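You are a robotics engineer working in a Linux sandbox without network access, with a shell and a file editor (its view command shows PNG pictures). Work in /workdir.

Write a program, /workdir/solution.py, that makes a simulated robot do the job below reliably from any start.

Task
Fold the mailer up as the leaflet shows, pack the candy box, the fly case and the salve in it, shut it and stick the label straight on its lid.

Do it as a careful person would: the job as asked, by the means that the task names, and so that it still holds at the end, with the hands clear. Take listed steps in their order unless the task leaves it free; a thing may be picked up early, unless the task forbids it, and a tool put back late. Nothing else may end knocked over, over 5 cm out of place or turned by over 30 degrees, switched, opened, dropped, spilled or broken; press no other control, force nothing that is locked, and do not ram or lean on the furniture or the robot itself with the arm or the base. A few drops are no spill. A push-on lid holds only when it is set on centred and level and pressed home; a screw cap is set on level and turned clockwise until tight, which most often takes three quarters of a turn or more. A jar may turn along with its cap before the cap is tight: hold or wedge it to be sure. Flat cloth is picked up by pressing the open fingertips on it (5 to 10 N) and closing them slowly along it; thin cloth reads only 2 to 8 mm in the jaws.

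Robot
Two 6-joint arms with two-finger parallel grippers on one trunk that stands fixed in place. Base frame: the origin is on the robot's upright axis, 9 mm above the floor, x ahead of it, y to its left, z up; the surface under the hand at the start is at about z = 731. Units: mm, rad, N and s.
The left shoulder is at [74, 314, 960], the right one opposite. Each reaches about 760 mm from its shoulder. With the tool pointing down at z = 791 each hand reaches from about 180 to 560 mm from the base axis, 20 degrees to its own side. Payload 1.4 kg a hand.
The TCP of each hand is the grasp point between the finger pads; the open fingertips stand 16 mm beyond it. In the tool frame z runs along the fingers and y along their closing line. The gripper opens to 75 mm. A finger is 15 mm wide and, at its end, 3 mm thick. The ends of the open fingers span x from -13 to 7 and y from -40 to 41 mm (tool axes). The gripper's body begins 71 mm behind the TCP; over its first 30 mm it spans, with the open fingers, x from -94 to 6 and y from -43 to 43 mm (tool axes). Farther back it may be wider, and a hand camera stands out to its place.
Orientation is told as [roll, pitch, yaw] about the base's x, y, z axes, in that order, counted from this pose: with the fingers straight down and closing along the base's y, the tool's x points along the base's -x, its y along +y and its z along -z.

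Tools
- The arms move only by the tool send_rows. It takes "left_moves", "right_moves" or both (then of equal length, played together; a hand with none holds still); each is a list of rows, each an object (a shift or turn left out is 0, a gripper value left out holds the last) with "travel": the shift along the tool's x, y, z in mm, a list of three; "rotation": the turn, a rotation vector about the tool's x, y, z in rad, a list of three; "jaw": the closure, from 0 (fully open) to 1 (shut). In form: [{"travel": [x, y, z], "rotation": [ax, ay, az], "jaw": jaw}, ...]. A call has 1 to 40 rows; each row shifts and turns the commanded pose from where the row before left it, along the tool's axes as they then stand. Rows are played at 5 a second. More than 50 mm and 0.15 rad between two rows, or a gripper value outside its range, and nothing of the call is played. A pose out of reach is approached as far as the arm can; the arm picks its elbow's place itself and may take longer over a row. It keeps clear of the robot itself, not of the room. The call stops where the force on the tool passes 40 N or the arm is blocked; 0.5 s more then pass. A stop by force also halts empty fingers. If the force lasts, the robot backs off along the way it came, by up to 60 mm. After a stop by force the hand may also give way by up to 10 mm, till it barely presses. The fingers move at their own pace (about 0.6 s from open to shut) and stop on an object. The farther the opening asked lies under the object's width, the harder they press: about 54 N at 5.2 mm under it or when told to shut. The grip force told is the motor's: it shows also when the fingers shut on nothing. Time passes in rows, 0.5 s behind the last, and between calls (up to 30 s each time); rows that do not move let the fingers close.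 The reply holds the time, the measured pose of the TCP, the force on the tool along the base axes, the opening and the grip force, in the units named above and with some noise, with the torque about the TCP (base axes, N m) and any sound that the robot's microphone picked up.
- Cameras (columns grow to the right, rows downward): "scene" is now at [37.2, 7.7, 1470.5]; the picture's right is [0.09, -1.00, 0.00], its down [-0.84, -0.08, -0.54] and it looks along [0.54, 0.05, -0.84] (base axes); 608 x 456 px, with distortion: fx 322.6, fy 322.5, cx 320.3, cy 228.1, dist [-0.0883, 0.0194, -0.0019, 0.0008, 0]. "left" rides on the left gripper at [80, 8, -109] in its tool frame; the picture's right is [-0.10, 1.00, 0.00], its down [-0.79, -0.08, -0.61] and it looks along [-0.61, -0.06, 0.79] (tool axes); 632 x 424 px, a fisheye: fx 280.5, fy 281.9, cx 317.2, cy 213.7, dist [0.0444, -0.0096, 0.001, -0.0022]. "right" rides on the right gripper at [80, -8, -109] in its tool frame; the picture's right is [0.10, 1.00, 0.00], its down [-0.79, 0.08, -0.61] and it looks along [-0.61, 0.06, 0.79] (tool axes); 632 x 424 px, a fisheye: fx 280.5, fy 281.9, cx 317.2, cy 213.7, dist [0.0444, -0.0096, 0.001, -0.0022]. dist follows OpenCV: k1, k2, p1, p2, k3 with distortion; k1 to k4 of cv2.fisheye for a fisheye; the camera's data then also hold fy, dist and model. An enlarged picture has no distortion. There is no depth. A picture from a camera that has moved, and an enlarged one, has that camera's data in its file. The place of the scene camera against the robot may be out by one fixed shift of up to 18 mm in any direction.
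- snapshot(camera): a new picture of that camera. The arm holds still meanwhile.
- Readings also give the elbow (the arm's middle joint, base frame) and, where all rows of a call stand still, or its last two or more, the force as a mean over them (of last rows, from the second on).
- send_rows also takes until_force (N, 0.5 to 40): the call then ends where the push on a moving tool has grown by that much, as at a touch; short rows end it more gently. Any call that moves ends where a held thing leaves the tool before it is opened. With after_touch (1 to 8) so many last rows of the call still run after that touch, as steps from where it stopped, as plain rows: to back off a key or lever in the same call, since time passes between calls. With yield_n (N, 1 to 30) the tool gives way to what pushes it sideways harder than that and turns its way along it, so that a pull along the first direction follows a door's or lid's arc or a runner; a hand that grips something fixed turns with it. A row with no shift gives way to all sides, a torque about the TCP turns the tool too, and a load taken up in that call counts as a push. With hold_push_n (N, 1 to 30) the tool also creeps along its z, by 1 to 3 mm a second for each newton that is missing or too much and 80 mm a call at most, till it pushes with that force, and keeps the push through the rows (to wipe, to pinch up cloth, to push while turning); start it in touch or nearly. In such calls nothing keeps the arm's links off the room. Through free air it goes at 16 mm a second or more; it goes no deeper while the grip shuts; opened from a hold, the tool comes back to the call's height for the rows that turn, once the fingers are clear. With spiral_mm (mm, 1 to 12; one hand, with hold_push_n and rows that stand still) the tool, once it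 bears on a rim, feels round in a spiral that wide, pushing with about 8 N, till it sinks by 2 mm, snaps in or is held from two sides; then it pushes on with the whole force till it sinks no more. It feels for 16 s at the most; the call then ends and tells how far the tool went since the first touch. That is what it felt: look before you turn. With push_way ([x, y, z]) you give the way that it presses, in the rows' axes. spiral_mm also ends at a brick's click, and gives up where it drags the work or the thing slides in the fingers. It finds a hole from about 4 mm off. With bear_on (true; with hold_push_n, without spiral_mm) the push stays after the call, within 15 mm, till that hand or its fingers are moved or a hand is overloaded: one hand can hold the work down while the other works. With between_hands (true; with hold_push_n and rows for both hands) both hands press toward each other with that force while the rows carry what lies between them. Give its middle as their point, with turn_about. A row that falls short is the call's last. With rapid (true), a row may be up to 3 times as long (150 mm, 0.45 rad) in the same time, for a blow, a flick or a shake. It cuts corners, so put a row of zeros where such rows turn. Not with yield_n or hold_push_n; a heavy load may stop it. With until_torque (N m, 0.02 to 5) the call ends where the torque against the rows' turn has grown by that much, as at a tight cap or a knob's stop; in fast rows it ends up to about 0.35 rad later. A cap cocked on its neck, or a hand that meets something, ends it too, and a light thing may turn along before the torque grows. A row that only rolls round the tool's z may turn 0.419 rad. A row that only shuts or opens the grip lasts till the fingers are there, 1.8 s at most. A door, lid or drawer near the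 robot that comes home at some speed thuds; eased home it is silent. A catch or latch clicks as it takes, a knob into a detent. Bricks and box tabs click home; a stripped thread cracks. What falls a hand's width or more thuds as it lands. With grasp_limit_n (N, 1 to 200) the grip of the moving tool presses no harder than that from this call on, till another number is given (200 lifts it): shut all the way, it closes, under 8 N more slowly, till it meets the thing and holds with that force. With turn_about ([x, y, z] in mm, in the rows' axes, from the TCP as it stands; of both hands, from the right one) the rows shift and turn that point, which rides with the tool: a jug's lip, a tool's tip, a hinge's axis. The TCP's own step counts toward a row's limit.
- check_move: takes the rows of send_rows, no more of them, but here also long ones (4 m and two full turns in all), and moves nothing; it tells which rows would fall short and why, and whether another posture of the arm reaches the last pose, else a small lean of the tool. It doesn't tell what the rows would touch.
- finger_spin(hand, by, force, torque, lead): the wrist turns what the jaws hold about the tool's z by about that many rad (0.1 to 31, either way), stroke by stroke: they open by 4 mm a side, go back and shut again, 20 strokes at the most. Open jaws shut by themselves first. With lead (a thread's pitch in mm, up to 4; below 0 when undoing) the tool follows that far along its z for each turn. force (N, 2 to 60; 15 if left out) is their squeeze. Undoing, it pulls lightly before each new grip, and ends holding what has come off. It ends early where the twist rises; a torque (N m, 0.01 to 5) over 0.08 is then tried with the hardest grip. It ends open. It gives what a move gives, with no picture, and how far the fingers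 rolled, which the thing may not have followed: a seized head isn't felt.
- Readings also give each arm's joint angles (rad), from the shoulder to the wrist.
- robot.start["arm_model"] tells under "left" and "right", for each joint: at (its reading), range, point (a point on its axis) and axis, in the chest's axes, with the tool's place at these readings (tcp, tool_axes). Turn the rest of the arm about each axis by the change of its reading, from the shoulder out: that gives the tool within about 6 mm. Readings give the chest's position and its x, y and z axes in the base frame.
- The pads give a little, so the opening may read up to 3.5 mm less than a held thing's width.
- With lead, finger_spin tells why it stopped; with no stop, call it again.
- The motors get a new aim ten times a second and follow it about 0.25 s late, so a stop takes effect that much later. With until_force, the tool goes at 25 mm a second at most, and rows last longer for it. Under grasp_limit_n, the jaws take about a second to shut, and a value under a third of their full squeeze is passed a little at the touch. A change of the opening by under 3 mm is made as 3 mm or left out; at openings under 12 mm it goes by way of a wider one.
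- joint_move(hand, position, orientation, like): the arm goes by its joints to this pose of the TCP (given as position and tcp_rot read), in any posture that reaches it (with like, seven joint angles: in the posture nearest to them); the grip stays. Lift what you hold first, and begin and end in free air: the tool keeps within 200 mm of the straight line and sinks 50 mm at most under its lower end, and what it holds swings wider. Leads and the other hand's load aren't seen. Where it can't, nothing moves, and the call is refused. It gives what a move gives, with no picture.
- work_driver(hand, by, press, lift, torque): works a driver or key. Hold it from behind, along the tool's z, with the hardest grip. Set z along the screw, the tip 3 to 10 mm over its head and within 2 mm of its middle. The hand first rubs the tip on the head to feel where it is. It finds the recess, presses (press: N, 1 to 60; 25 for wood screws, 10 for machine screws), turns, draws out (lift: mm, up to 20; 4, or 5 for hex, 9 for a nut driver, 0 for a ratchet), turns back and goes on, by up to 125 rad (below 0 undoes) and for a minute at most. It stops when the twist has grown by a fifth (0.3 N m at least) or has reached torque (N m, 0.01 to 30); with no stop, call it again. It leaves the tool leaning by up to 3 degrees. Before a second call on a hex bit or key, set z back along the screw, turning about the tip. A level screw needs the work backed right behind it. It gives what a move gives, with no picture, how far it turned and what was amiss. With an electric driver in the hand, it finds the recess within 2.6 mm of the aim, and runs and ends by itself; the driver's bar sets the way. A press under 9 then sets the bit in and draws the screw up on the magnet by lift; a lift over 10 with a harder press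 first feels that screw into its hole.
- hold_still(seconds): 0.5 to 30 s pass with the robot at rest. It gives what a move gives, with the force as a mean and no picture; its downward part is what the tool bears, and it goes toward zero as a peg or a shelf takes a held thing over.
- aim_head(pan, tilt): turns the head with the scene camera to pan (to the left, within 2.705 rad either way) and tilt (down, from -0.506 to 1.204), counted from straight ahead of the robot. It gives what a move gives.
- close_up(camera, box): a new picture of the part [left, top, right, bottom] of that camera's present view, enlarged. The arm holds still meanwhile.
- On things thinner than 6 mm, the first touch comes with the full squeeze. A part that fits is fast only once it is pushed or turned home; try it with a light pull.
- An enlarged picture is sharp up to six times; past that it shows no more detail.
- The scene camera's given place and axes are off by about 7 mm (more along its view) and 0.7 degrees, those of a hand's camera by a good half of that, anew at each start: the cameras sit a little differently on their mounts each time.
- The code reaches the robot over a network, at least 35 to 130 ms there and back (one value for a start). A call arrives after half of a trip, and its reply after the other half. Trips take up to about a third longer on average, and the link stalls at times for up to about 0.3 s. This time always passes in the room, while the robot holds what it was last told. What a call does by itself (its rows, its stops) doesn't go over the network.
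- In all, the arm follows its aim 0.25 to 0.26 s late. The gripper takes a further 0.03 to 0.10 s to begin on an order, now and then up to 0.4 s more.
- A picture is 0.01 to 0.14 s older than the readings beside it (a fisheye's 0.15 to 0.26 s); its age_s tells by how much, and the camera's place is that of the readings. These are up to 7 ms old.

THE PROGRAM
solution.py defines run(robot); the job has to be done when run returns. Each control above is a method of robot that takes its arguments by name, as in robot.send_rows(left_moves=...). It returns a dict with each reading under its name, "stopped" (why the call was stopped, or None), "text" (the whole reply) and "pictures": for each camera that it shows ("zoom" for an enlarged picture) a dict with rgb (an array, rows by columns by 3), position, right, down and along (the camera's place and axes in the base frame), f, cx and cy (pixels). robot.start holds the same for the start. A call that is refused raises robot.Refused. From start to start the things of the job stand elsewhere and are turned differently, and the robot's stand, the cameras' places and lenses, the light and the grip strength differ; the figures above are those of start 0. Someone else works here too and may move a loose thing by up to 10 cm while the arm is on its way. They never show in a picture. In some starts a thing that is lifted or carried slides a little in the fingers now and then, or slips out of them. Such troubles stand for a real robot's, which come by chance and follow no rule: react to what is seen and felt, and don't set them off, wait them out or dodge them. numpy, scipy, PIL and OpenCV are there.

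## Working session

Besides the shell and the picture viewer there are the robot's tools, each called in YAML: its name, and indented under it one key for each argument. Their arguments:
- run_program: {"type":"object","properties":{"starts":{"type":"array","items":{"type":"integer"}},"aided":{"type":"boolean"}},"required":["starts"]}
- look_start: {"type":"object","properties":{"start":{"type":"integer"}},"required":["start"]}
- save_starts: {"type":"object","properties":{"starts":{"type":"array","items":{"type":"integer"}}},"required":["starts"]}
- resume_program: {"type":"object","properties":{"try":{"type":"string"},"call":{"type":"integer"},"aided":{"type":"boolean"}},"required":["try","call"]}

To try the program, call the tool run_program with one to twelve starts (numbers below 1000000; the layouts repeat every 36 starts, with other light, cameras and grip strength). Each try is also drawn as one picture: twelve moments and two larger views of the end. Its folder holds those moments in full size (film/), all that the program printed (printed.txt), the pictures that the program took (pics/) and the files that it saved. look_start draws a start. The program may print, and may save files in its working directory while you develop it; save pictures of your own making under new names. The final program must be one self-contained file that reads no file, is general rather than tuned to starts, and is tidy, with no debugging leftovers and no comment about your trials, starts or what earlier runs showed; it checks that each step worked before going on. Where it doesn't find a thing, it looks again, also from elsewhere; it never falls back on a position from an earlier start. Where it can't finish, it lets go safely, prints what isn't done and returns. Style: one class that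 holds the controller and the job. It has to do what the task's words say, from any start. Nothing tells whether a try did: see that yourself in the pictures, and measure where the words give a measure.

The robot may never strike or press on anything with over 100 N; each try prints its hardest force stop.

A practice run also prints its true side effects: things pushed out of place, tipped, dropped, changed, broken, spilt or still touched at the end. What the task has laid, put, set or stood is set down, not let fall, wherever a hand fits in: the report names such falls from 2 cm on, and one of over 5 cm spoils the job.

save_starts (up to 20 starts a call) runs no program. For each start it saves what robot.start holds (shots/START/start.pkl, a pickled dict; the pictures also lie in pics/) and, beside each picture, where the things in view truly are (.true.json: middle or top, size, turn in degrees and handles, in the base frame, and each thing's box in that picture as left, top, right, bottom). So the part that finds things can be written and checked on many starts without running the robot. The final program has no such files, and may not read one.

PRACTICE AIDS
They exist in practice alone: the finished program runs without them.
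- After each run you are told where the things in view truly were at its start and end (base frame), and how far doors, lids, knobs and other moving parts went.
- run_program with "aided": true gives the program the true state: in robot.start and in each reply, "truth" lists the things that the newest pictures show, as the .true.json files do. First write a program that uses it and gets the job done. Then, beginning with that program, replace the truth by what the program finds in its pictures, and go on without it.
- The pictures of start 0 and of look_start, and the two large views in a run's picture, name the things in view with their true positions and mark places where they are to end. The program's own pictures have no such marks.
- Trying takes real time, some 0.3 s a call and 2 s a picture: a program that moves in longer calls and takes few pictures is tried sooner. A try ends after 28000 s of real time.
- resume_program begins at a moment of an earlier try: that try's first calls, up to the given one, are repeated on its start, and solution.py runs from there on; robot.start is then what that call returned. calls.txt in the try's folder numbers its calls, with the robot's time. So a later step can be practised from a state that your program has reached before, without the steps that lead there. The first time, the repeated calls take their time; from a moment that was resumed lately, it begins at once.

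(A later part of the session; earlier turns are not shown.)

```bash
cd /workdir && cat base.py card.py ctl.py
```

```text
import re

import numpy as np
import cv2
from scipy.optimize import least_squares
from scipy.spatial.transform import Rotation as Rot

DOWN = np.diag([-1.0, 1.0, -1.0])
HANDS = ("left", "right")
TIP = 16.0


def unit(v):
    v = np.asarray(v, float)
    return v / np.linalg.norm(v, axis=-1, keepdims=True)


def turn(axis, degrees):
    return cv2.Rodrigues(unit(axis) * np.radians(degrees))[0]


def frame(place=(0, 0, 0), axes=None):
    T = np.eye(4)
    T[:3, 3] = place
    if axes is not None:
        T[:3, :3] = axes
    return T


def small(x):
    """The frame for a shift and a rotation vector."""
    return frame(x[:3], cv2.Rodrigues(np.array(x[3:6], float))[0])


def rotvec(R):
    return Rot.from_matrix(R[:3, :3]).as_rotvec()


def inv(T):
    return frame(-T[:3, :3].T @ T[:3, 3], T[:3, :3].T)


def put(T, points):
    return np.asarray(points, float) @ T[:3, :3].T + T[:3, 3]


def about(point, axis, degrees):
    R = turn(axis, degrees)
    return frame(np.asarray(point, float) - R @ point, R)


def between(A, B, t):
    R = cv2.Rodrigues(rotvec(A[:3, :3].T @ B[:3, :3]) * t)[0]
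    return frame(A[:3, 3] + t * (B[:3, 3] - A[:3, 3]), A[:3, :3] @ R)


def camera_frame(pic):
    return frame(pic["position"], Rot.from_matrix(np.array([pic["right"], pic["down"], pic["along"]]).T).as_matrix())


def project(pic, points):
    """Pixels of points that are given in the camera's frame."""
    x, y, z = np.moveaxis(np.asarray(points, float), -1, 0)
    k = pic.get("dist")
    if pic.get("model") == "fisheye":
        r = np.maximum(np.hypot(x, y), 1e-9)
        a = np.minimum(np.arctan2(r, z), 1.5)
        s = a * (1 + k[0] * a**2 + k[1] * a**4 + k[2] * a**6 + k[3] * a**8) / r
        u, v = x * s, y * s
    else:
        u, v = x / np.maximum(z, 1.0), y / np.maximum(z, 1.0)
        if k is not None:
            q = u * u + v * v
            s = 1 + k[0] * q + k[1] * q * q + k[4] * q**3
            u, v = (u * s + 2 * k[2] * u * v + k[3] * (q + 2 * u * u),
                    v * s + k[2] * (q + 2 * v * v) + 2 * k[3] * u * v)
    return np.stack([pic["cx"] + pic["f"] * u, pic["cy"] + pic.get("fy", pic["f"]) * v], -1)


def rays(pic, pixels):
    """Unit rays in the camera's frame through pixels."""
    p = np.asarray(pixels, float).reshape(-1, 1, 2)
    K = np.array([[pic["f"], 0, pic["cx"]], [0, pic.get("fy", pic["f"]), pic["cy"]], [0, 0, 1]])
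    k = np.array(pic.get("dist", np.zeros(5)), float)
    undo = cv2.fisheye.undistortPoints if pic.get("model") == "fisheye" else cv2.undistortPoints
    return unit(np.c_[undo(p, K, k)[:, 0], np.ones(len(p))])


def sample(image, pixels):
    p = np.asarray(pixels, np.float32)
    out = cv2.remap(image, p.reshape(-1, p.shape[-2], 2), None, cv2.INTER_LINEAR)
    return out.reshape(p.shape[:-1] + image.shape[2:])


JOINTS = [0, 1, 3, 4, 5, 6]


def arm_model(start, hand):
    m = start["arm_model"][hand]
    chest = np.array(start["chest position"])
    return dict(error=np.zeros((5, 6)), at=np.array(m["at"])[JOINTS], range=np.array(m["range"])[JOINTS],
                point=np.array(m["point"])[JOINTS] + chest, axis=unit(np.array(m["axis"])[JOINTS]),
                tool=frame(m["tcp"] + chest, Rot.from_matrix(np.array(m["tool_axes"]).T).as_matrix()))


def forward(arm, q):
    """The tool's frame, its Jacobian and the joints' places."""
    T = np.eye(4)
    axes, points = [], []
    for p, a, angle in zip(arm["point"], arm["axis"], q - arm["at"]):
        axes.append(T[:3, :3] @ a)
        points.append(put(T, p))
        R = cv2.Rodrigues(a * angle)[0]
        T = T @ frame(p - R @ p, R)
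    T = T @ arm["tool"]
    axes, points = np.array(axes), np.array(points)
    return T, np.vstack([np.cross(axes, T[:3, 3] - points).T, axes.T]), points


def weight_torques(T, J, points):
    """About what the arm's own weight puts on each joint, in N m."""
    masses = [(1, 1.5, points[1:3].mean(0)), (2, 1.0, points[2:4].mean(0)), (3, 0.45, points[4]),
              (4, 0.4, points[5]), (5, 0.7, put(T, [-40, 0, -90]))]
    torques = np.zeros(6)
    for last, mass, centre in masses:
        lever = centre - points
        torques[:last + 1] += 0.0098 * mass * (J[4] * lever[:, 0] - J[3] * lever[:, 1])[:last + 1]
    return torques


FLEX = np.array([1.5, 1.0, 1.5, 5, 5, 5]) / 1000
PLAY = 0.003


def true_tool(arm, q, push=None, error=None):
    """Where the tool really is at the motor angles q: base, joint zeros, sag and play corrected."""
    e = arm["error"] if error is None else error
    T, J, points = forward(arm, q)
    g = weight_torques(T, J, points)
    q = q + e[1] + e[2] * g + e[3] * np.tanh(g / 0.1)
    if push is not None:
        load = -J[:3].T @ push / 1000
        q = q + FLEX * load + PLAY * (np.tanh((g + load) / 0.1) - np.tanh(g / 0.1))
    return small(e[0]) @ forward(arm, q)[0]


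def inverse(arm, goal, q):
    """Joint angles near q for a tool frame, and by how much (mm) they miss it."""
    weight = np.array([1, 1, 1, 200, 200, 200.0])
    for _ in range(40):
        T, J, _ = forward(arm, q)
        miss = weight * np.r_[goal[:3, 3] - T[:3, 3], cv2.Rodrigues(goal[:3, :3] @ T[:3, :3].T)[0].ravel()]
        if np.linalg.norm(miss) < 0.05:
            break
        J = J * weight[:, None]
        step = np.linalg.solve(J.T @ J + 20 * np.eye(6), J.T @ miss)
        q = np.clip(q + step * min(1, 0.4 / np.abs(step).max()), *arm["range"].T)
    return q, float(np.linalg.norm(miss))


def string(a, b, radius, count):
    return np.c_[np.linspace(a, b, count), np.full(count, radius)]


HAND_BALLS = np.vstack([string([-44, 0, -100], [-44, 0, -166], 33, 4), string([-10, 0, -118], [65, 0, -118], 8, 6),
                        [[86, 0, -118, 20]], string([-3, 0, 8], [-8, 0, -60], 9, 6), string([-3, 0, 8], [-78, 0, -62], 9, 8)]
                       + [string([x, -33, -78], [x, 33, -78], 13, 4) for x in (-4, -30, -58, -84)])


def arm_balls(arm, q):
    """Balls (x, y, z, radius) that fill the hand, the wrist and the forearm."""
    T, J, points = forward(arm, q)
    hub = put(T, [-44, 0, -166])
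    out = unit(points[4] - hub)
    balls = np.vstack([np.c_[put(T, HAND_BALLS[:, :3]), HAND_BALLS[:, 3]], string(points[2], points[3], 45, 7),
                       string(hub + 40 * out, hub + 72 * out, 36, 2), string(points[3], hub + 40 * out, 38, 3)])
    balls[:, :3] = put(true_tool(arm, q) @ inv(T), balls[:, :3])
    return balls


def ball_gap(a, b):
    return float((np.linalg.norm(a[:, None, :3] - b[None, :, :3], axis=2) - a[:, None, 3] - b[None, :, 3]).min())
def across(x, angle):
    """The fold about a crease that runs across the mailer at x."""
    return about([x, 0, 0], [0, -np.sign(x), 0], angle)


def alongside(y, angle):
    """The fold about a crease that runs along the mailer at y."""
    return about([0, y, 0], [np.sign(y), 0, 0], angle)


def both_halves(half):
    return half + [(x, -y) for x, y in half[::-1] if y]


# The blank's panels in its own frame (x toward the lid, y to the left): parent, fold, crease and outline.
PANELS = {
    "base": (None, None, 0, both_halves([(-51.5, 93.3), (51.5, 93.3)])),
    "front": ("base", across, -51.5, both_halves([(-98.5, 0), (-100.5, 6.5), (-104.5, 10), (-109, 11.3), (-109, 90), (-51.5, 90)])),
    "back": ("base", across, 51.5, both_halves([(51.5, 90), (109.6, 90)])),
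    "lid": ("back", across, 109.6, both_halves([(109.6, 82.2), (209.1, 82.2)])),
    "tuck": ("lid", across, 209.1, both_halves([(209.1, 76.7), (241, 76.7), (248.5, 75.2), (255, 71), (259.3, 64.5), (260.8, 56.7)])),
}
for side, s in (("left", 1), ("right", -1)):
    for name, parent, crease, outline in [
            ("front ear", "front", 90, [(-107, 90), (-105.5, 113), (-91.5, 136.5), (-58.5, 136.5), (-55, 133), (-55, 90)]),
            ("back ear", "back", 90, [(55, 90), (55, 133), (58.5, 136.5), (91.5, 136.5), (105.5, 113), (107, 90)]),
            ("wing", "lid", 82.2, [(111.5, 82.2), (116, 94.5), (124, 106), (133, 115), (146, 125), (156, 130), (185.5, 130), (202, 82.2)]),
            ("outer", "base", 93.3, [(-52.5, 93.3), (-52.5, 151.3), (52.5, 151.3), (52.5, 93.3)]),
            ("top", side + " outer", 151.3, [(-48.5, 151.3), (-48.5, 158.2), (48.5, 158.2), (48.5, 151.3)]),
            ("inner", side + " top", 158.2, [(-48.5, 158.2), (-45, 213.5), (45, 213.5), (48.5, 158.2)])]:
        PANELS[side + " " + name] = (parent, alongside, s * crease, [(x, s * y) for x, y in outline[::s]])


def panel_frames(folds):
    """Where the folds (degrees by panel) have taken each panel from its place in the flat blank."""
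    frames = {}
    for name, (parent, fold, crease, _) in PANELS.items():
        frames[name] = frames[parent] @ fold(crease, folds.get(name, 0.0)) if parent else np.eye(4)
    return frames
FRICTION_LAG = np.array([4.5, 13, 9, 10, 8, 8]) / 1000
STIFFNESS = np.array([80, 80, 80, 10, 10, 10.0])
SIDE = {"left": 1, "right": -1}
OTHER = {"left": "right", "right": "left"}
PARK = {h: frame([215, SIDE[h] * 400, 1000], DOWN) for h in HANDS}
ERROR_SPREAD = np.array([[20, 20, 20, .02, .02, .03], [.01, .02, .02, .04, .04, .08], [0, .001, .002, .006, .006, 0],
                         [0, 0, 0, .004, .004, .002], [4, 4, 4, .01, .01, .01]])


class Trouble(Exception):
    """A step that did not work."""


class Ctl:
    contact = {h: np.zeros(3) for h in HANDS}
    clicks = 0

    def __init__(self, robot):
        self.robot = robot
        self.state = robot.start
        self.arm = {h: arm_model(robot.start, h) for h in HANDS}
        self.sent = {h: self.reading(h) for h in HANDS}
        self.q = {h: self.motors(h) for h in HANDS}
        self.goal = dict(self.sent)
        self.box = np.eye(4)
        self.way = {h: np.zeros(6) for h in HANDS}
        self.trim = {h: np.zeros(6) for h in HANDS}
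        self.push = {h: np.zeros(3) for h in HANDS}

    def reading(self, hand):
        R = Rot.from_euler("xyz", self.state[hand + "_tcp_rot"]).as_matrix()
        return frame(self.state[hand + "_position"], R @ DOWN)

    def motors(self, hand):
        return inverse(self.arm[hand], self.reading(hand), np.array(self.state[hand + "_joint angles"])[JOINTS])[0]

    def tool(self, hand):
        return true_tool(self.arm[hand], self.motors(hand), -np.array(self.state[hand + "_wrist_force"]) * self.push[hand].any())

    def solve(self, hand, goal, q, push=None):
        """Motor angles that bring the real tool to goal, and the miss in mm."""
        arm = self.arm[hand]
        for _ in range(4):
            before = q
            q, miss = inverse(arm, goal @ inv(true_tool(arm, q, push)) @ forward(arm, q)[0], q)
            if np.abs(q - before).max() < 0.02:
                break
        return q, miss

    def move(self, paths, speed=150, jaw=None, push=None, rest=0, **options):
        """Lead the hands along their lists of frames, together. push: the force (N) to end with."""
        paths = {h: p if isinstance(p, list) else [p] for h, p in paths.items()}
        jaw, push = jaw or {}, push or {}
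        legs = max([len(p) for p in paths.values()] + [1])
        for h in [*jaw, *push]:
            paths.setdefault(h, [self.goal[h]] * legs)
        forces = {h: np.broadcast_to(push.get(h, (0, 0, 0)), (legs, 3)) @ self.box[:3, :3].T for h in paths}
        plan, gap, worst = {h: [] for h in paths}, 99, 0
        for leg in range(legs):
            gaps = [inv(self.goal[h]) @ path[leg] for h, path in paths.items()]
            count = 1 + int(max(max(np.linalg.norm(D[:3, 3]) / (speed / 5),
                                    np.linalg.norm(rotvec(D)) / min(0.12, speed / 400)) for D in gaps))
            for h, path in paths.items():
                first, force = self.goal[h], self.push[h]
                for t in np.arange(1, count + 1) / count:
                    self.goal[h] = between(first, path[leg], t)
                    self.push[h] = force + t * (forces[h][leg] - force)
                    q, miss = self.solve(h, self.goal[h], self.q[h], self.push[h])
                    if miss > 2:
                        worst = max(worst, miss)
                    self.way[h] = np.clip(self.way[h] + (q - self.q[h]) / 0.003, -1, 1)
                    self.trim[h] *= np.exp(-np.abs(q - self.q[h]) / 0.05)
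                    self.q[h] = q
                    plan[h].append(self.aim(h))
                gap = min(gap, ball_gap(*[arm_balls(self.arm[h], self.q[h]) for h in HANDS]))
        if gap < 12 or worst:
            print("   gap", round(gap), "reach", round(worst))
        self.play(plan, jaw, rest, **options)

    def aim(self, hand):
        """The pose to command so that the motors come to self.q, against friction and the wanted push."""
        arm, q = self.arm[hand], self.q[hand]
        T, J, _ = forward(arm, q)
        give = J.T @ np.r_[self.push[hand], np.cross(T[:3, :3] @ self.contact[hand], self.push[hand])] / 1000 / STIFFNESS
        return forward(arm, np.clip(q + FRICTION_LAG * self.way[hand] + self.trim[hand] + give, *arm["range"].T))[0]

    def play(self, plan, jaw, rest=0, **options):
        """Send the rows that lead through the planned poses; go on where card merely slid off a finger."""
        for _ in range(6):
            rows, origins = {h: [] for h in plan}, []
            for index, poses in enumerate(zip(*plan.values())):
                gaps = [inv(self.sent[h]) @ T for h, T in zip(plan, poses)]
                parts = 1 + int(max(max(np.linalg.norm(D[:3, 3]) / 49, np.linalg.norm(rotvec(D)) / 0.148) for D in gaps))
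                origins += [index] * parts
                for h, T in zip(plan, poses):
                    for left in range(parts, 0, -1):
                        step = between(self.sent[h], T, 1 / left)
                        D, self.sent[h] = inv(self.sent[h]) @ step, step
                        rows[h].append({"travel": D[:3, 3].tolist(), "rotation": rotvec(D).tolist()})
            for h, opening in jaw.items():
                rows[h][0]["jaw"] = float(np.clip(1 - opening / 75, 0, 1))
            rows = {h + "_moves": r + [{}] * rest for h, r in rows.items()}
            origins += origins[-1:] * rest
            for first in range(0, len(origins), 40):
                self.state = self.robot.send_rows(**{key: r[first:first + 40] for key, r in rows.items()}, **options)
                for l in self.state['text'].split('\n'):
                    if not l.startswith(('left_','right_','left joints','right joints','clock','chest','head')): print('  !',l)
                self.clicks += "heard: click" in self.state["text"]
                if self.state["stopped"]:
                    break
            else:
                return
            why = self.state["stopped"]
            print('  forces',[self.state[h+'_wrist_force'] for h in HANDS])
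            plan = {h: plan.get(h, [self.sent[h]] * (origins[-1] + 1)) for h in HANDS}
            self.sent = {h: self.reading(h) for h in HANDS}
            if "left the tool" not in why:
                break
            row = first + int(re.search(r"row (\d+)|$", why).group(1) or 1)
            plan = {h: poses[origins[min(row, len(origins)) - 1]:] for h, poses in plan.items()}
        raise Trouble("a move was stopped: " + why)

    def settle(self, *hands, within=1.2):
        """Take out what friction has left between the goal and the tool, in free air."""
        for _ in range(4):
            off = [h for h in hands if np.linalg.norm(self.tool(h)[:3, 3] - self.goal[h][:3, 3]) > within]
            if not off:
                return
            for h in off:
                gap = self.q[h] - self.motors(h)
                back = (gap * self.way[h] < 0) & (np.abs(gap) > 0.0015)
                self.trim[h] = np.where(back, 0, self.trim[h] + 0.8 * gap)
                self.way[h] = np.where(back, 0.8 * np.sign(gap), self.way[h])
            self.play({h: [self.aim(h)] for h in off}, {})

    def at(self, point, axes, tip=(0, 0, TIP)):
        """The tool frame with these axes that has its point tip at point, both in the mailer's frame."""
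        return self.box @ frame(point, axes) @ frame(-np.array(tip, float))

    def joint_move(self, hand, pose):
        angles = Rot.from_matrix(pose[:3, :3] @ DOWN).as_euler("xyz")
        self.state = self.robot.joint_move(hand=hand, position=pose[:3, 3].tolist(), orientation=angles.tolist(),
                                           like=self.state[hand + "_joint angles"])
        self.sent[hand] = pose
        self.q[hand] = inverse(self.arm[hand], pose, self.motors(hand))[0]
        self.goal[hand] = true_tool(self.arm[hand], self.q[hand])

    def anchor(self, hand):
        """A stop leaves the commanded pose unknown; in free air, a move by the joints fixes it again."""
        pose = self.aim(hand)
        angles = Rot.from_matrix(pose[:3, :3] @ DOWN).as_euler("xyz")
        self.state = self.robot.joint_move(hand=hand, position=pose[:3, 3].tolist(), orientation=angles.tolist(),
                                           like=self.state[hand + "_joint angles"])
        self.sent[hand] = pose

    def look(self, point, radius):
        """An enlarged picture of the head's camera round a point; pic["T"] maps the world into it."""
        P = put(self.scene["T"], point)
        u, v = project(self.scene, P)
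        half = max(radius * self.scene["f"] / P[2], 38)
        height, width = self.scene["rgb"].shape[:2]
        box = np.clip([u - half * 4 / 3, v - half, u + half * 4 / 3, v + half], 0, [width, height] * 2)
        self.last = self.robot.close_up(camera="scene", box=[int(b) for b in box])
        pic = dict(self.last["pictures"]["zoom"])
        pic["T"] = inv(self.level @ camera_frame(pic))
        return pic

    def find_blank(self):
        self.move({h: [frame([215, self.goal[h][1, 3], 1000], DOWN), PARK[h]] for h in HANDS}, speed=220)
        for h in HANDS:
            self.joint_move(h, frame([0, 0, 15]) @ PARK[h])
        self.state = self.robot.aim_head(pan=0.08, tilt=1.05)
        self.scene = dict(self.robot.snapshot(camera="scene")["pictures"]["scene"])
        self.level = np.eye(4)
        C = camera_frame(self.scene)
        self.scene["T"] = inv(C)
        rough = C @ match_outline(self.scene, inv(C) @ frame([420, 0, 741]), range(0, 360, 5), 300)
        pic = self.look(put(rough, [50, 0, 0]), 240)
        T, good, _ = fit_outline(pic, pic["T"] @ rough)
        box = inv(pic["T"]) @ T
        self.box = frame(box[:3, 3], turn([0, 0, 1], heading(box)))
        self.level = self.box @ inv(box)
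        self.scene["T"] = inv(self.level @ C)
        print('blank', self.box[:3, 3], heading(box), good)

    def fingertips(self, pics):
        """The pixels of the two open fingertips: the top ends of what looks alike in all the pictures."""
        pic = pics[0]
        tint = np.std([greenness(p) for p in pics], 0) + np.mean([np.abs(greenness(p) - np.median(greenness(p)[360:400, 280:360])) for p in pics], 0)
        tips = []
        for u, v in project(pic, put(inv(pic["mount"]), FINGERTIPS)):
            du, dv = np.meshgrid(np.arange(-30, 30, 0.25), np.arange(-25, 45, 0.25))
            patch = sample(tint, np.dstack([u + du, v + dv]))
            dark = patch < (np.percentile(patch[-60:], 15) + np.median(patch[:100, 80:160])) / 2
            _, labels, stats, _ = cv2.connectedComponentsWithStats(dark.astype(np.uint8))
            finger = labels == 1 + np.argmax(stats[1:, 4])
            top = dv[finger].min()
            tips.append([u + du[finger & (dv < top + 2.5)].mean(), v + top])
        return np.array(tips)

    def calibrate(self, hand):
        """Find the arm's errors from views of the flat blank through the hand's own camera."""
        arm, s = self.arm[hand], SIDE[hand]
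        views, pics = [], []
        shift = np.eye(4)
        centre = put(self.box, [40, 0, 0])
        for yaw, inward, forward_, dx, dy, height in CALIBRATION_VIEWS:
            R = turn([1, 0, 0], -s * inward) @ turn([0, 1, 0], -forward_) @ turn([0, 0, 1], -s * yaw) @ DOWN
            for nearer in (0, 40, 80, 120, 160):
                place = centre + [dx, s * dy, height]
                goal = frame(place + nearer * unit((arm["point"][0] - place) * [1, 1, 0]), R)
                if self.solve(hand, goal, self.q[hand])[1] < 1:
                    break
            else:
                continue
            self.move({hand: goal}, speed=220, rest=1)
            pic = dict(self.robot.snapshot(camera=hand)["pictures"][hand])
            C = camera_frame(pic)
            pic["mount"] = inv(self.reading(hand)) @ C
            pics.append(pic)
            guess = inv(C) @ shift @ self.box
            T, good, found = fit_outline(pic, match_outline(pic, guess, range(-9, 10, 3), 60))
            print(hand, good, found)
            if good > 70 and good > 0.85 * found:
                views.append((self.motors(hand), self.box @ inv(T)))
        mount = between(pics[0]["mount"], pics[-1]["mount"], 0.5)
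        tips = self.fingertips(pics)

        def miss(x):
            e = x.reshape(5, 6) * ERROR_SPREAD
            K = mount @ small(e[4])
            out = [x * 0.6, (project(pic, put(inv(K), FINGERTIPS)) - tips).ravel() * 1.5]
            for q, C in views:
                E = K @ inv(C) @ true_tool(arm, q, error=e)
                out += [E[:3, 3], rotvec(E) * 200]
            return np.concatenate(out)
        fit = least_squares(miss, np.zeros(30), loss="soft_l1", f_scale=1.5, max_nfev=25)
        arm["error"] = fit.x.reshape(5, 6) * ERROR_SPREAD
        arm["mount"] = mount @ small(arm["error"][4])
        print(hand, 'cal', fit.fun[30:34].round(1), fit.fun[34:].reshape(-1, 6).std(0).round(2), '\n', fit.x.reshape(5, 6).round(1))
        self.goal[hand] = true_tool(arm, self.q[hand])
        self.move({hand: PARK[hand]}, speed=220)


def lean(yaw=0.0, left=0.0, ahead=0.0):
    """Tool axes: fingers down, turned by yaw, then swung to point to the left and ahead (degrees)."""
    return turn([1, 0, 0], left) @ turn([0, 1, 0], -ahead) @ turn([0, 0, 1], yaw) @ DOWN


def heading(T):
    return float(np.degrees(np.arctan2(T[1, 0], T[0, 0])))


FINGERTIPS = [[6.5, -39.3, 16], [6.5, 39.3, 16]]
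CALIBRATION_VIEWS = [(0, 0, 0, -50, 30, 170), (-35, 20, 10, -60, 100, 130), (-10, 42, 0, -60, 150, 125),
                     (15, 35, 25, -130, 80, 125), (20, 0, 30, -160, 0, 125), (45, 10, 5, -60, -20, 125),
                     (60, -8, -8, -10, 130, 125), (90, 28, 0, -30, 170, 125), (90, 10, 30, -110, 60, 125),
                     (130, 25, 15, -20, 90, 140)]
```

```bash
cd /workdir && cat job.py dev.py mk.py dry.py
```

```text
def polar(hinge, angle, r, off=0.0):
    """(outward, up) of a point r along a flap at this angle, off behind its inner face."""
    c, s = np.cos(np.radians(angle)), np.sin(np.radians(angle))
    return hinge + r * c + off * s, 1.5 + r * s - off * c


def steps(a, b, step=15):
    return np.linspace(a, b, 2 + int(abs(b - a) / step))[1:]


class Job(Ctl):
    def pose(self, hand, point, tilt=(0, 0, 0), tip=(0, 0, TIP)):
        """A tool frame, written for the left hand and mirrored for the right. tilt: yaw, inward, ahead."""
        s = SIDE[hand]
        return self.at(np.multiply(point, [1, s, 1]), lean(-s * tilt[0], -s * tilt[1], tilt[2]), np.multiply(tip, [1, s, 1]))

    def go(self, hand, points, tilt=(0, 0, 0), tip=(0, 0, TIP), speed=120, push=(0, 0, 0), jaw=None, rest=0, **options):
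        points = np.atleast_2d(points)
        tilts = np.broadcast_to(tilt, points.shape)
        self.move({hand: [self.pose(hand, p, t, tip) for p, t in zip(points, tilts)]}, speed,
                  None if jaw is None else {hand: jaw}, {hand: np.multiply(push, [1, SIDE[hand], 1])}, rest, **options)

    def wait(self, seconds):
        self.state = self.robot.hold_still(seconds=seconds)

    def press(self, hand, x, y, tilt, force=20):
        self.go(hand, [(x, y, 30), (x, y, 7)], tilt, jaw=0)
        self.go(hand, [(x, y, 1.5)] * 3, tilt, speed=20, push=[(0, 0, -4), (0, 0, -force / 2), (0, 0, -force)])

    def lift_edge(self, hand, x, hinge, length, ahead=0):
        tilt, tip = (0, 0, ahead), (0, -3, TIP)
        edge = hinge + length
        self.go(hand, [(x, edge + 5, 25), (x, edge + 4.5, 6)], tilt, tip, 80, jaw=0)
        self.go(hand, (x, edge + 3.5, -0.5), tilt, tip, 20, (0, 0, -1)); self.rep(hand, 'down')
        self.go(hand, (x, edge, -0.5), tilt, tip, 6, (0, -7, 0)); self.rep(hand, 'edge')
        angles = [10, 22, 36, 50]
        self.go(hand, [(x, *polar(hinge, a, length, 2)) for a in angles], tilt, tip, 50,
                [(0, *np.subtract(polar(0, a, -6.5, -min(2.5, a / 6)), (0, 1.5))) for a in angles], rest=6)
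        self.rep(hand, 'up'); self.see('up', 130)
        self.go(hand, [(x, *polar(hinge, 50, length + d, 2)) for d in (0, 20)], tilt, tip, 60)

    def fold_flap(self, hand, x, hinge, length, angle, ahead=0, hold=0, force=2.5):
        tilt, tip = (0, 0, ahead), (0, -3, TIP)
        path = [(x, hinge + length + 8, 25), (x, hinge + length + 5, 5)]
        path += [(x, y, max(z - 16, 5)) for y, z in (polar(hinge, a, length, 3) for a in (20, 35, 50, 65))]
        angles = steps(70, angle)
        path += [(x, *polar(hinge, a, length - 13, 3)) for a in angles]
        push = [(0, 0, 0)] * 3 + [(0, -force / 2, 0)] * 3
        push += [(0, -force * np.sin(np.radians(a)), force * np.cos(np.radians(a))) for a in angles]
        self.go(hand, path, tilt, tip, 70, push, rest=5 * hold)

    def sweep(self, hand, place, angles, tilt, tip=(0, 0, TIP), force=0.0, speed=70, **options):
        """Lead the tip through place(angle), pushing along its way."""
        ahead = np.sign(angles[-1] - angles[0])
        pushes = [force * unit(np.subtract(place(a + ahead), place(a))) for a in angles]
        self.go(hand, [place(a) for a in angles], tilt, tip, speed, pushes, **options)

    def give(self, hand, way):
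        """How many mm a newton pushes the tool back along this way of the mailer's frame."""
        lever = forward(self.arm[hand], self.q[hand])[1][:3].T @ self.box[:3, :3] @ way
        return float(np.sum(lever**2 / STIFFNESS)) / 1000

    def tip(self, hand, tip=(0, 0, TIP)):
        mirror = [1, SIDE[hand], 1]
        return put(inv(self.box) @ self.tool(hand), np.multiply(tip, mirror)) * mirror

    def bend(self, hand, place, angles, tilt, tip=(0, 0, TIP), force=3.0, most=9.0, way=None):
        """Lead the tip through place(angle) step by step, pushing as hard as it takes to keep up."""
        tilts = np.broadcast_to(tilt, (len(angles), 3))
        for angle, tilt in [*zip(angles, tilts), (angles[-1], tilts[-1])]:
            along = unit(np.subtract(place(angle + 1), place(angle)) if way is None else way(angle))
            self.go(hand, place(angle), tilt, tip, 70, force * along)
            lag = (place(angle) - self.tip(hand, tip)) @ along
            print('%.0f:%.1fN:%.0f' % (angle, force, lag), end=' ')
            force = np.clip(force + 0.8 * lag / self.give(hand, along), 0, most)
        return lag

    def refit_blank(self, guess):
        pic = self.look(put(guess, [40, 0, 0]), 230)
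        T = match_outline(pic, pic["T"] @ guess, range(-12, 13, 3), 60)
        box = inv(pic["T"]) @ fit_outline(pic, T)[0]
        eye = inv(pic["T"])[:3, 3]
        place = eye + (box[:3, 3] - eye) * (guess[2, 3] - eye[2]) / (box[2, 3] - eye[2])
        self.box = frame(place, turn([0, 0, 1], heading(box)))

    def slide(self, centre, angle):
        """One stroke: two fingertips take the middle of the flat blank to centre and turn it by angle."""
        before, start = self.box, put(self.box, MIDDLE)
        self.box = frame(start)
        shift = np.r_[centre[:2] - start[:2], 0]
        tilt = (50, 25, 12)

        def spot(h, t, z=1.5):
            return t * shift + turn([0, 0, 1], (t - 0.5) * angle) @ [0, 95 * SIDE[h], z]

        def poses(places):
            return {h: [self.pose(h, spot(h, t, z) * [1, SIDE[h], 1], tilt) for t, z in places] for h in HANDS}
        self.move(poses([(0, 120), (0, 8)]), 200, jaw=dict.fromkeys(HANDS, 0))
        self.move(poses([(0, 1.5)]), 20, push=dict.fromkeys(HANDS, (0, 0, -4)))
        times = np.r_[0.01, np.linspace(0, 1, 7)[1:]]
        self.move(poses([(t, 1.5) for t in times]), 60,
                  push={h: [3 * unit(spot(h, t + 0.01) - spot(h, t)) + [0, 0, -4] for t in times] for h in HANDS})
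        self.rep('left'); self.rep('right')
        self.move(poses([(1, 4), (1, 120)]), 150)
        self.move(PARK, 220)
        self.refit_blank(frame(shift) @ about(start, [0, 0, 1], angle) @ before)

    def hold(self, hand, force=20):
        self.go(hand, (-20, 40, 110), HOLD_TILT, jaw=0, speed=180)
        self.press(hand, 15, 33, HOLD_TILT, force)

    def let_go(self, hand):
        self.go(hand, [(15, 36, 15), (-10, 50, 100), (-40, 220, 160)], HOLD_TILT)

    def raise_inner(self, hand):
        self.go(hand, (0, 220, 120))
        self.lift_edge(hand, -25, 151.3, 62.2)
        self.fold_flap(hand, -10, 151.3, 62.2, 130, 24, hold=3); self.S(hand, 'fold')
        self.go(hand, (-25, 190, 100), (0, 0, 24)); self.S(hand, 'rel')

    def fold_ear(self, hand, end):
        """end: 1 for the back ear, -1 for the front one."""
        def arc(e):
            c, s = np.cos(np.radians(e)), np.sin(np.radians(e))
            return np.array([end * (53 - 37 * s + 5 * c), 90 + 37 * c + 10 * s, np.interp(e, [20, 70], [11, 20])])

        def way(e):
            return (arc(e + 1) - arc(e)) * (1, 1, 0)

        def tilt(e):
            if end > 0:
                return 120, np.interp(e, [0, 90], [35, 25]), np.interp(e, [0, 90], [27, 22])
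            return 90, 32, np.interp(e, [50, 110], [20, 3])
        self.go(hand, [(20, 170, 100), (72, 160, 75), (82, 128, 11)] if end > 0 else [(-90, 150, 75), (-75, 128, 11)], tilt(0), jaw=0)
        for angles, force, most in (([0, 20, 40, 60], 1, 5), (steps(60, 152, 24), 1.5, 4)):
            self.bend(hand, arc, angles, [tilt(e) for e in angles], force=force, most=most)
        self.wait(4); self.S(hand, 'ear')
        self.go(hand, [(6, 75, 24), (-2, 110, 30), (0, 125, 75)] if end > 0 else [(-6, 75, 24), (0, 75, 80), (0, 135, 95)], tilt(150))
        self.S(hand, 'rel')

    def pull_side(self, hand):
        grip = rolled(0, 75, 38)
        self.go(hand, [grip + (-20, 15, 60), grip], (0, 15, 20), jaw=50)
        self.go(hand, grip, (0, 15, 20), jaw=0, rest=3)
        angles = steps(0, 94, 20)
        self.bend(hand, lambda a: rolled(a, min(75 + a / 3, 90), 38), angles, [(0, max(15 - a / 3, 0), 22) for a in angles], force=3, most=5)
        self.wait(4); self.S(hand, 'pull')
        self.go(hand, rolled(55, 80, 38), (0, 10, 22))
        self.go(hand, rolled(55, 80, 38), (0, 10, 22), jaw=30)
        self.go(hand, [rolled(55, 80, 80), (0, 190, 130)], (0, 15, 25))

    def roll_side(self, hand):
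        self.go(hand, (0, 190, 130), (0, 15, 28), jaw=54)
        self.go(hand, rolled(50, 75, 40, 14), (0, 15, 28), (0, -27, TIP))
        for outer, inner, r, jaw, inward in ROLL:
            self.go(hand, rolled(outer, outer + inner, r, 4), (0, inward, 28), (0, -jaw / 2, TIP), speed=50, jaw=jaw)
        self.go(hand, (0, 89.5, 18), (0, 0, 28), speed=30, jaw=0, rest=12); self.S(hand, 'sq')
        self.go(hand, [(0, 85, 20), (0, 80, 45), (0, 90, 80), (0, 150, 110)], (0, 5, 28), jaw=75, speed=60); self.S(hand, 'arch')

    def crease_top(self, hand):
        def apex(outer, r=63):
            return np.array([0, *polar(93.3, outer + 4, r)]) - (0, 0, 1.5)
        self.go(hand, [apex(45, 130), apex(52, 75)], (90, 35, 20), jaw=0); self.settle(hand)
        self.go(hand, apex(52), (90, 35, 20), speed=30, push=(0, -1, -1.5))
        self.go(hand, [apex(a) for a in (65, 78, 90)], [(90, i, 20) for i in (32, 26, 20)], speed=30,
                push=[(0, -2.5, -2), (0, -2.5, -3), (0, -3, -4)]); self.S(hand, 'up')
        self.go(hand, (0, 89, 60), (90, 15, 20), speed=30, push=(0, -2, -10))
        self.let_go(OTHER[hand])
        self.go(hand, (0, 89, 60), (90, -5, 20), speed=30, push=(0, -2, -13), rest=35); self.S(hand, 'top')
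        self.go(hand, [(0, 89, 61), (0, 105, 75), (0, 150, 110)], (90, 5, 20), speed=50); self.S(hand, 'rel')

    def seat_tab(self, hand):
        self.go(hand, [(0, 105, 100), (0, 100, 44)], (0, 5, 28), jaw=75)
        self.go(hand, [(0, 85, 47), (0, 70, 52), (0, 56, 53)], (0, 10, 28), speed=50, push=(0, -2, 0))
        for z, jaw, inward in ((49, 46, 10), (35, 46, 5), (25, 36, 0), (22, 22, 0)):
            self.go(hand, (0, 92, z), (0, inward, 28), (0, jaw / 2, TIP), speed=40, jaw=jaw)
        self.go(hand, (0, 90, 32), (0, 0, 28), speed=30, jaw=14, rest=2); self.S(hand, 'w14')
        self.save('s')
        self.go(hand, (0, 90, 32), (0, 0, 28), speed=30, jaw=0, rest=5, grasp_limit_n=6); self.S(hand, 'sq')
        self.clicks = 0
        for force in (10, 15, 20, 24):
            z = self.tip(hand)[2]
            self.go(hand, [(0, 90, z - 2)] * 3, [(0, 0, a) for a in (28, 35, 26)], speed=40, push=(0, 0, -force)); self.S(hand, 'dn')
            if self.clicks or self.tip(hand)[2] < 9:
                break
        self.go(hand, (0, 90, self.tip(hand)[2]), (0, 0, 28), speed=30, push=(0, 0, -1), rest=1)
        self.go(hand, (0, 88, 25), (0, 0, 28), jaw=50, rest=3, grasp_limit_n=200)
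        self.go(hand, [(0, 88, 80), (0, 120, 110)], (0, 0, 28)); self.S(hand, 'away')

    def press_top(self, hand):
        self.go(hand, [(0, 120, 110), (0, 89, 72)], (90, 0, 20), jaw=0); self.settle(hand)
        for force in (2, 6, 12):
            self.go(hand, (0, 89, 60), (90, 0, 20), speed=30, push=(0, 0, -force), rest=2)
        self.go(hand, [(0, 89, 65), (0, 89, 90), (0, 190, 130)], (90, 0, 20)); self.S(hand, 'rel')

    def clamp(self, hand):
        self.go(hand, [(-50, 150, 120), (-35, 92, 75), (-18, 90, 43)], [(0, 0, 35), CLAMP_TILT, CLAMP_TILT], jaw=40)
        self.go(hand, (-18, 90, 43), CLAMP_TILT, jaw=0, rest=3)
        self.go(hand, (-18, 90, 43), CLAMP_TILT, push=(0, 0, -14))

    def unclamp(self, hand):
        self.go(hand, (-18, 90, 43), CLAMP_TILT)
        self.go(hand, (-18, 90, 43), CLAMP_TILT, jaw=30, rest=2)
        self.go(hand, [(-35, 92, 75), (-50, 190, 130)], [CLAMP_TILT, (0, 0, 30)])

    def fold_wing(self, hand, angle=156):
        def arc(e):
            c, s = np.cos(np.radians(e)), np.sin(np.radians(e))
            return np.array([55 - 35 * s + 5 * c, 82.2 + 35 * c + 8 * s, 108])

        def tilt(e):
            return 90, 50, np.interp(e, [0, 60], [5, 20])
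        self.go(hand, [(20, 180, 150), (78, 160, 140), (75, 117, 108)], tilt(0), jaw=0); self.V(hand, 'behind')
        for angles, force, most in (([0, 20, 40, 60], 1, 5), (steps(60, angle, 24), 1.5, 4)):
            self.bend(hand, arc, angles, [tilt(e) for e in angles], force=force, most=most); self.V(hand, 'wing')
        self.wait(6); self.V(hand, 'wing')
        self.go(hand, [(15, 55, 110), (-6, 80, 112), (-10, 150, 150)], tilt(150)); self.V(hand, 'rel')

    def fold_tuck(self, hand, angle=158):
        s, tilt = SIDE[hand], (90, 50, 0)

        def swing(t):
            return about([56, 0, 158], [0, -1, 0], t)

        def grip(t, back=0):
            return self.box @ swing(t) @ inv(self.box) @ self.pose(hand, (56, 35 + back, 196 + back), tilt, (7, 0, TIP))
        self.move({hand: [self.pose(hand, (0, 130, 220), tilt), grip(0, 40)]}, 150, jaw={hand: 50})
        self.move({hand: grip(0)}, 80)
        self.move({}, jaw={hand: 0}, rest=3)
        self.move({hand: [grip(t) for t in steps(0, 64)]}, 100, rest=5); self.V(hand, 'broke', tuck=64)
        axes = (inv(self.box) @ grip(64))[:3, :3]

        def upper(t, jaw):
            return self.at(put(swing(t), (57.5, 35 * s, 196)), axes, (7, s * jaw / 2, TIP))
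        for t, jaw, force in ((75, 16, 6), (90, 28, 7), (104, 38, 7)):
            self.move({hand: upper(t, jaw)}, 70, {hand: jaw}, {hand: swing(t + 3)[:3, :3] @ [-force, 0, 0]}); self.V(hand, 'p', tuck=t)
        self.wait(2); self.V(hand, 'held')
        self.move({hand: [upper(t, 38) for t in (80, 55)]}, 100)
        self.move({hand: self.goal[hand] @ frame([0, 0, -45])}, 100); self.V(hand, 'rel', tuck=60)

    def squeeze_tuck(self, hand):
        def top(t):
            return put(about([55, 0, 158], [0, -1, 0], t), (56.5, 35, 196))
        tilt = (90, 35, 0)
        self.go(hand, top(60) + (-10, 20, 40), tilt, (7, 25, TIP), jaw=50); self.V(hand, 'above')
        self.go(hand, top(60), tilt, (7, 25, TIP), 60)
        for t, jaw, push in ((75, 50, (0, 0, -4)), (95, 50, (1.5, 0, -6)), (115, 40, (1.5, 0, -6)), (135, 31, (0, 0, -4))):
            self.go(hand, top(t), tilt, (7, jaw / 2, TIP), 60, push, jaw); self.V(hand, 'p', tuck=t)
        for jaw in (23, 17):
            self.go(hand, (56.5, 35, 123), tilt, (7, -jaw / 2, TIP), 60, (0, 0, -1), jaw, 2); self.V(hand, 'sq', tuck=155)
        self.wait(5); self.V(hand, 'held')
        self.go(hand, (37, 35, 130), tilt, (7, 0, TIP), 60, jaw=50)
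        self.go(hand, [(37, 45, 175), (20, 120, 200)], tilt, (7, 0, TIP), 80); self.V(hand, 'rel', tuck=92)


def rolled(outer, angle, r, off=0.0):
    """A point r along a side's inner wall that stands at this angle on the raised outer wall, off behind it."""
    return np.array([0, *np.add(polar(93.3, outer, 62), polar(0, angle, r, off))]) - (0, 0, 3)


HOLD_TILT = (0, 17, 33)
ROLL = [(60, 35, 38, 54, 15), (80, 45, 38, 54, 15), (92, 55, 40, 54, 15), (92, 80, 43, 54, 15), (92, 100, 45, 54, 15),
        (92, 120, 46, 48, 10), (91, 135, 46, 40, 5), (90, 150, 46, 30, 0)]
MIDDLE = (38.6, 0, 0)
CLAMP_TILT = (0, 0, 50)
import pickle, time, base64, traceback
from PIL import Image
np.set_printoptions(precision=1,suppress=True,linewidth=200)
SHORT={'mailer front wall':'F','mailer back wall':'B','mailer lid':'lid','mailer tuck flap':'tuck'}
for _a,_b in (('left','L'),('right','R')):
    SHORT.update({f'mailer {_a} front ear':_b+'fe',f'mailer {_a} back ear':_b+'be',f'mailer {_a} outer wall':_b+'o',f'mailer {_a} wall top':_b+'t',f'mailer {_a} inner wall':_b+'i',f'mailer {_a} lid wing':_b+'w'})
class Count:
    def __init__(s,robot,n): s.r=robot; s.n=n; s.start=robot.start; s.Refused=robot.Refused
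    def __getattr__(s,k):
        def f(**kw):
            s.n+=1; return getattr(s.r,k)(**kw)
        return f
class Dev(Top):
    def save(s,name):
        d={k:v for k,v in s.__dict__.items() if k not in('robot','last')}
        d['scene']={k:v for k,v in s.scene.items() if k not in('green',)}; d['scene']['rgb']=np.zeros((456,608,0),np.uint8); d['n']=s.robot.n
        pickle.dump(d,open(name+'.state','wb')); print('SAVED',name,'call',s.robot.n)
    def see(s,tag,r=190,at=(30,0,30),**f):
        pic=s.look(put(s.box,at),r); Image.fromarray(pic['rgb']).save('v_%03d_%s.png'%(s.robot.n,tag))
        s.truth={t['name']:t for t in s.last.get('truth',[])}; m=s.truth.get('mailer',{})
        old=s.__dict__.setdefault('told',{}); new={v:s.truth[k]['now'] for k,v in SHORT.items() if k in s.truth and abs(s.truth[k]['now']-old.get(v,0))>1.5}
        if m: new.update({k:v for k,v in zip(('x','y','z','yaw','tilt'),(*m['centre'],m['yaw']+90,m['tilt'])) if abs(v-old.get(k,0))>1.5})
        old.update(new); print('[%s] %.0f'%(tag,s.state['clock']),' '.join('%s=%.0f'%kv for kv in new.items()))
        return pic
    def S(s,h,t,**f): s.rep(h); s.see(t,100,(0,80*SIDE[h],40),**f)
    def V(s,h,t,**f): s.rep(h); s.see(t,130,(20,40*SIDE[h],100),**f)
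    def best(s,*a,**k): pass
    def cam(s,h,tag):
        Image.fromarray(s.robot.snapshot(camera=h)['pictures'][h]['rgb']).save('v_%03d_%s.png'%(s.robot.n,tag))
    def rep(s,h,tag='',off=(0,0,16)):
        m=np.array([1,SIDE[h],1]); f=lambda v:','.join('%.0f'%x for x in v*m); t=put(inv(s.box)@s.tool(h),off)
        print(tag,h[0].upper(),f(t),'err',f(t-put(inv(s.box)@s.goal[h],off)),'F',f(np.array(s.state[h+'_wrist_force'])),'w',s.state[h+'_gripper_width'],'g%.0f'%s.state[h+'_grip_force'],end=' ')
def run(robot):
    if STATE:
        j=Dev.__new__(Dev); j.__dict__.update(pickle.loads(base64.b64decode(STATE))); j.robot=Count(robot,j.n)
    else: j=Dev(Count(robot,0))
    try: exp(j)
    except Exception as e: print(repr(e),[(f.name,f.lineno) for f in traceback.extract_tb(e.__traceback__)][1:]); j.see('err')
    print(' '*3000)
def retrue(s):
    s.see('true'); m=s.truth['mailer']
    T=frame([*m['centre'][:2],0],turn([0,0,1],m['yaw']+90))
    if not hasattr(s,'W'): s.W=s.box@inv(T)
    s.box=s.W@T
Dev.retrue=retrue
def need(s,name,lo,hi=999):
    for k,v in SHORT.items():
        if v==name and k in s.truth and not lo<=s.truth[k]['now']<=hi: raise Trouble(name+' bad')
Dev.need=need
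import sys,base64,glob,pickle,os
# mk.py exp.py [statefile]
st=''
if len(sys.argv)>2:
    f=sys.argv[2]
    if not os.path.exists(f): f=sorted(glob.glob(f'runs/*{"_start"+sys.argv[3] if len(sys.argv)>3 else ""}/{f}.state'))[-1]
    b=open(f,'rb').read(); st=base64.b64encode(b).decode(); print('resume',f,'call',pickle.loads(b)['n'])
parts=[open(f).read() for f in ('base.py','card.py','vis.py','ctl.py')]
parts.append(open('job.py').read()+'\nTop=Job\n' if os.path.exists('job.py') else 'Top=Ctl\n')
open('solution.py','w').write('\n\n'.join(parts)+f'\nSTATE={st!r}\n'+open('dev.py').read()+open(sys.argv[1]).read())
# dry.py e.py state : run exp offline, no robot (reach and gap warnings; see(tag,F=..) gives the folds expected there)
import sys,itertools
exec(open('off.py').read())
LONG={'F':'front','B':'back','lid':'lid','tuck':'tuck',**{a+k:b+' '+v for a,b in (('L','left'),('R','right')) for k,v in dict(fe='front ear',be='back ear',w='wing',o='outer',t='top',i='inner').items()}}
class T9(dict):
    def __missing__(s,k): return {'now':50}
class Dry(Top):
    truth=T9(); folds={}; log=[]; rows=0
    def play(s,plan,jaw,rest=0,**k): s.rows+=len(next(iter(plan.values())))+3+rest
    def rep(s,*a): pass
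    def bend(s,hand,place,angles,tilt,tip=(0,0,16),**k): s.sweep(hand,place,angles,tilt,tip); s.rows+=3*len(angles); return 0
    def local(s,h,q,goal):
        b=arm_balls(s.arm[h],q); b=b[np.linalg.norm(b[:,:3]-put(goal,(0,0,16)),axis=1)>30]; b[:,:3]=put(inv(s.box),b[:,:3]); return b
    def see(s,tag,*a,**f):
        s.folds={**s.folds,**{LONG[k]:v for k,v in f.items()}}
        B={h:s.local(h,s.q[h],s.goal[h]) for h in HANDS}; s.log.append((s.folds,B))
        print('[%s]'%tag,*[(*card_gap(b,s.folds),'z%.0f'%(b[:,2]-b[:,3]).min(),'x%.0f'%(b[:30,0]-b[:30,3]).min()) for b in B.values()],'gap %.0f'%ball_gap(*B.values()))
    def best(s,h,n,xs,ys,yaws=range(-60,121,30),ins=(0,15,30,45),ahs=(0,12,24,36,48)):
        log=s.log[-n:]; fs=[{k:a.get(k,0)*(1-t)+b[k]*t for k in b} for (a,_),(b,_) in zip(log,log[1:]) for t in np.linspace(0,1,6)]
        tree=cKDTree(np.vstack([cloud(f) for f in fs])); other=np.vstack([B[OTHER[h]] for _,B in log]); res=[]
        for x,y,*tilt in itertools.product(xs,ys,yaws,ins,ahs):
            g=s.pose(h,(x,y,1.5),tilt); q,m=s.solve(h,g,Q0[h])
            if m>1: continue
            b=s.local(h,q,g); c=(round((tree.query(b[:,:3])[0]-b[:,3]).min()),round(ball_gap(b,other)),round((b[:,2]-b[:,3]).min()))
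            res.append((min(c[0],c[1]-12,c[2]+5),c,(x,y),tilt))
        for r in sorted(res)[::-1][:5]: print('   best',h,r)
    def S(s,h,t,**f): s.see(t,**f)
    V=S
    def cam(s,*a): pass
    def need(s,*a): pass
    def save(s,*a): pass
    def settle(s,*a,**k): pass
    def tool(s,h): return s.goal[h]
    def retrue(s,*a): pass
class Rb:
    def __getattr__(s,k): return lambda **kw: j.state
Top=Dry
j=load(sys.argv[2]); j.truth=T9(); j.robot=Rb()
exec(open(sys.argv[1]).read()); exp(j); print('time',j.rows/5)
```

resume_program:
  try: "067_start29"
  call: 654
  aided: true

```text
start 29: the program ran to its end; ended at 942 s after 38 calls; force stops 0; side effects: none; picture: runs/068_start29/film.png
truly, at the start (base frame, mm): mailer middle [408.0, -18.0, 734.0], turned -73.0 degrees; candy box middle [336.0, 391.0, 741.0], turned 1.0 degrees; mailer inside top [412.0, -16.0, 735.0], turned -73.0 degrees; fly case middle [482.0, 298.0, 741.0], turned -116.0 degrees; salve middle [434.0, 437.0, 741.0], turned -89.0 degrees; label middle [574.0, -238.0, 807.0], turned -118.0 degrees; mailer left inner wall middle [354.0, 161.0, 734.0], turned to -0.0 degrees (shut 90.0, open 0.0); mailer left wall top middle [363.0, 131.0, 734.0], turned to -0.0 degrees (shut 90.0, open 0.0); mailer left outer wall middle [372.0, 100.0, 734.0], turned to -0.0 degrees (shut 90.0, open 0.0); mailer left front ear middle [300.0, 67.0, 734.0], turned to -0.0 degrees (shut 90.0, open 0.0); mailer left back ear middle [451.0, 113.0, 734.0], turned to 0.0 degrees (shut 90.0, open 0.0); mailer left lid wing middle [531.0, 128.0, 734.0], turned to 0.0 degrees (shut 90.0, open 0.0); mailer right front ear middle [365.0, -148.0, 734.0], turned to -0.0 degrees (shut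 90.0, open 0.0); mailer right inner wall middle [462.0, -196.0, 734.0], turned to -0.0 degrees (shut 90.0, open 0.0); mailer right wall top middle [453.0, -166.0, 734.0], turned to -0.0 degrees (shut 90.0, open 0.0); mailer front wall middle [331.0, -41.0, 734.0], turned to 0.0 degrees (shut 90.0, open 0.0)
truly, at the end (base frame, mm): mailer middle [422.0, 1.0, 734.0], turned -91.0 degrees; fly case middle [430.0, 12.0, 761.0], turned 88.0 degrees; label middle [574.0, -238.0, 807.0], turned -118.0 degrees; mailer right wall top middle [420.0, -90.0, 792.0], turned to 84.8 degrees (shut 90.0, open 0.0); mailer left wall top middle [424.0, 91.0, 792.0], turned to 86.0 degrees (shut 90.0, open 0.0); mailer left front ear middle [395.0, 91.0, 761.0], turned to 89.4 degrees (shut 90.0, open 0.0); mailer right lid wing middle [416.0, -80.0, 793.0], turned to 93.8 degrees (shut 90.0, open 0.0); mailer left lid wing middle [420.0, 82.0, 793.0], turned to 92.6 degrees (shut 90.0, open 0.0); mailer right outer wall middle [420.0, -93.0, 763.0], turned to 89.5 degrees (shut 90.0, open 0.0); mailer left outer wall middle [424.0, 94.0, 763.0], turned to 89.5 degrees (shut 90.0, open 0.0); mailer right inner wall middle [420.0, -86.0, 764.0], turned to 94.4 degrees (shut 90.0, open 0.0); mailer left inner wall middle [424.0, 87.0, 764.0], turned to 93.3 degrees (shut 90.0, open 0.0)
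truly, parts that move: mailer left inner wall turns from 90 (shut) to 0 (open) degrees: -0 at the start, -0 to 93.3 on the way, 93.3 at the end; mailer left wall top turns from 90 (shut) to 0 (open) degrees: -0 at the start, -0 to 87.6 on the way, 86 at the end; mailer left outer wall turns from 90 (shut) to 0 (open) degrees: -0 at the start, -0 to 89.8 on the way, 89.5 at the end; mailer left front ear turns from 90 (shut) to 0 (open) degrees: -0 at the start, -0 to 89.5 on the way, 89.4 at the end; mailer left back ear turns from 90 (shut) to 0 (open) degrees: 0 at the start, 0 to 89.5 on the way, 89.4 at the end; mailer left lid wing turns from 90 (shut) to 0 (open) degrees: 0 at the start, 0 to 92.6 on the way, 92.6 at the end; mailer right front ear turns from 90 (shut) to 0 (open) degrees: -0 at the start, -0 to 89.4 on the way, 89.4 at the end; mailer right inner wall turns from 90 (shut) to 0 (open) degrees: -0 at the start, -0 to 94.4 on the way, 94.4 at the end
```

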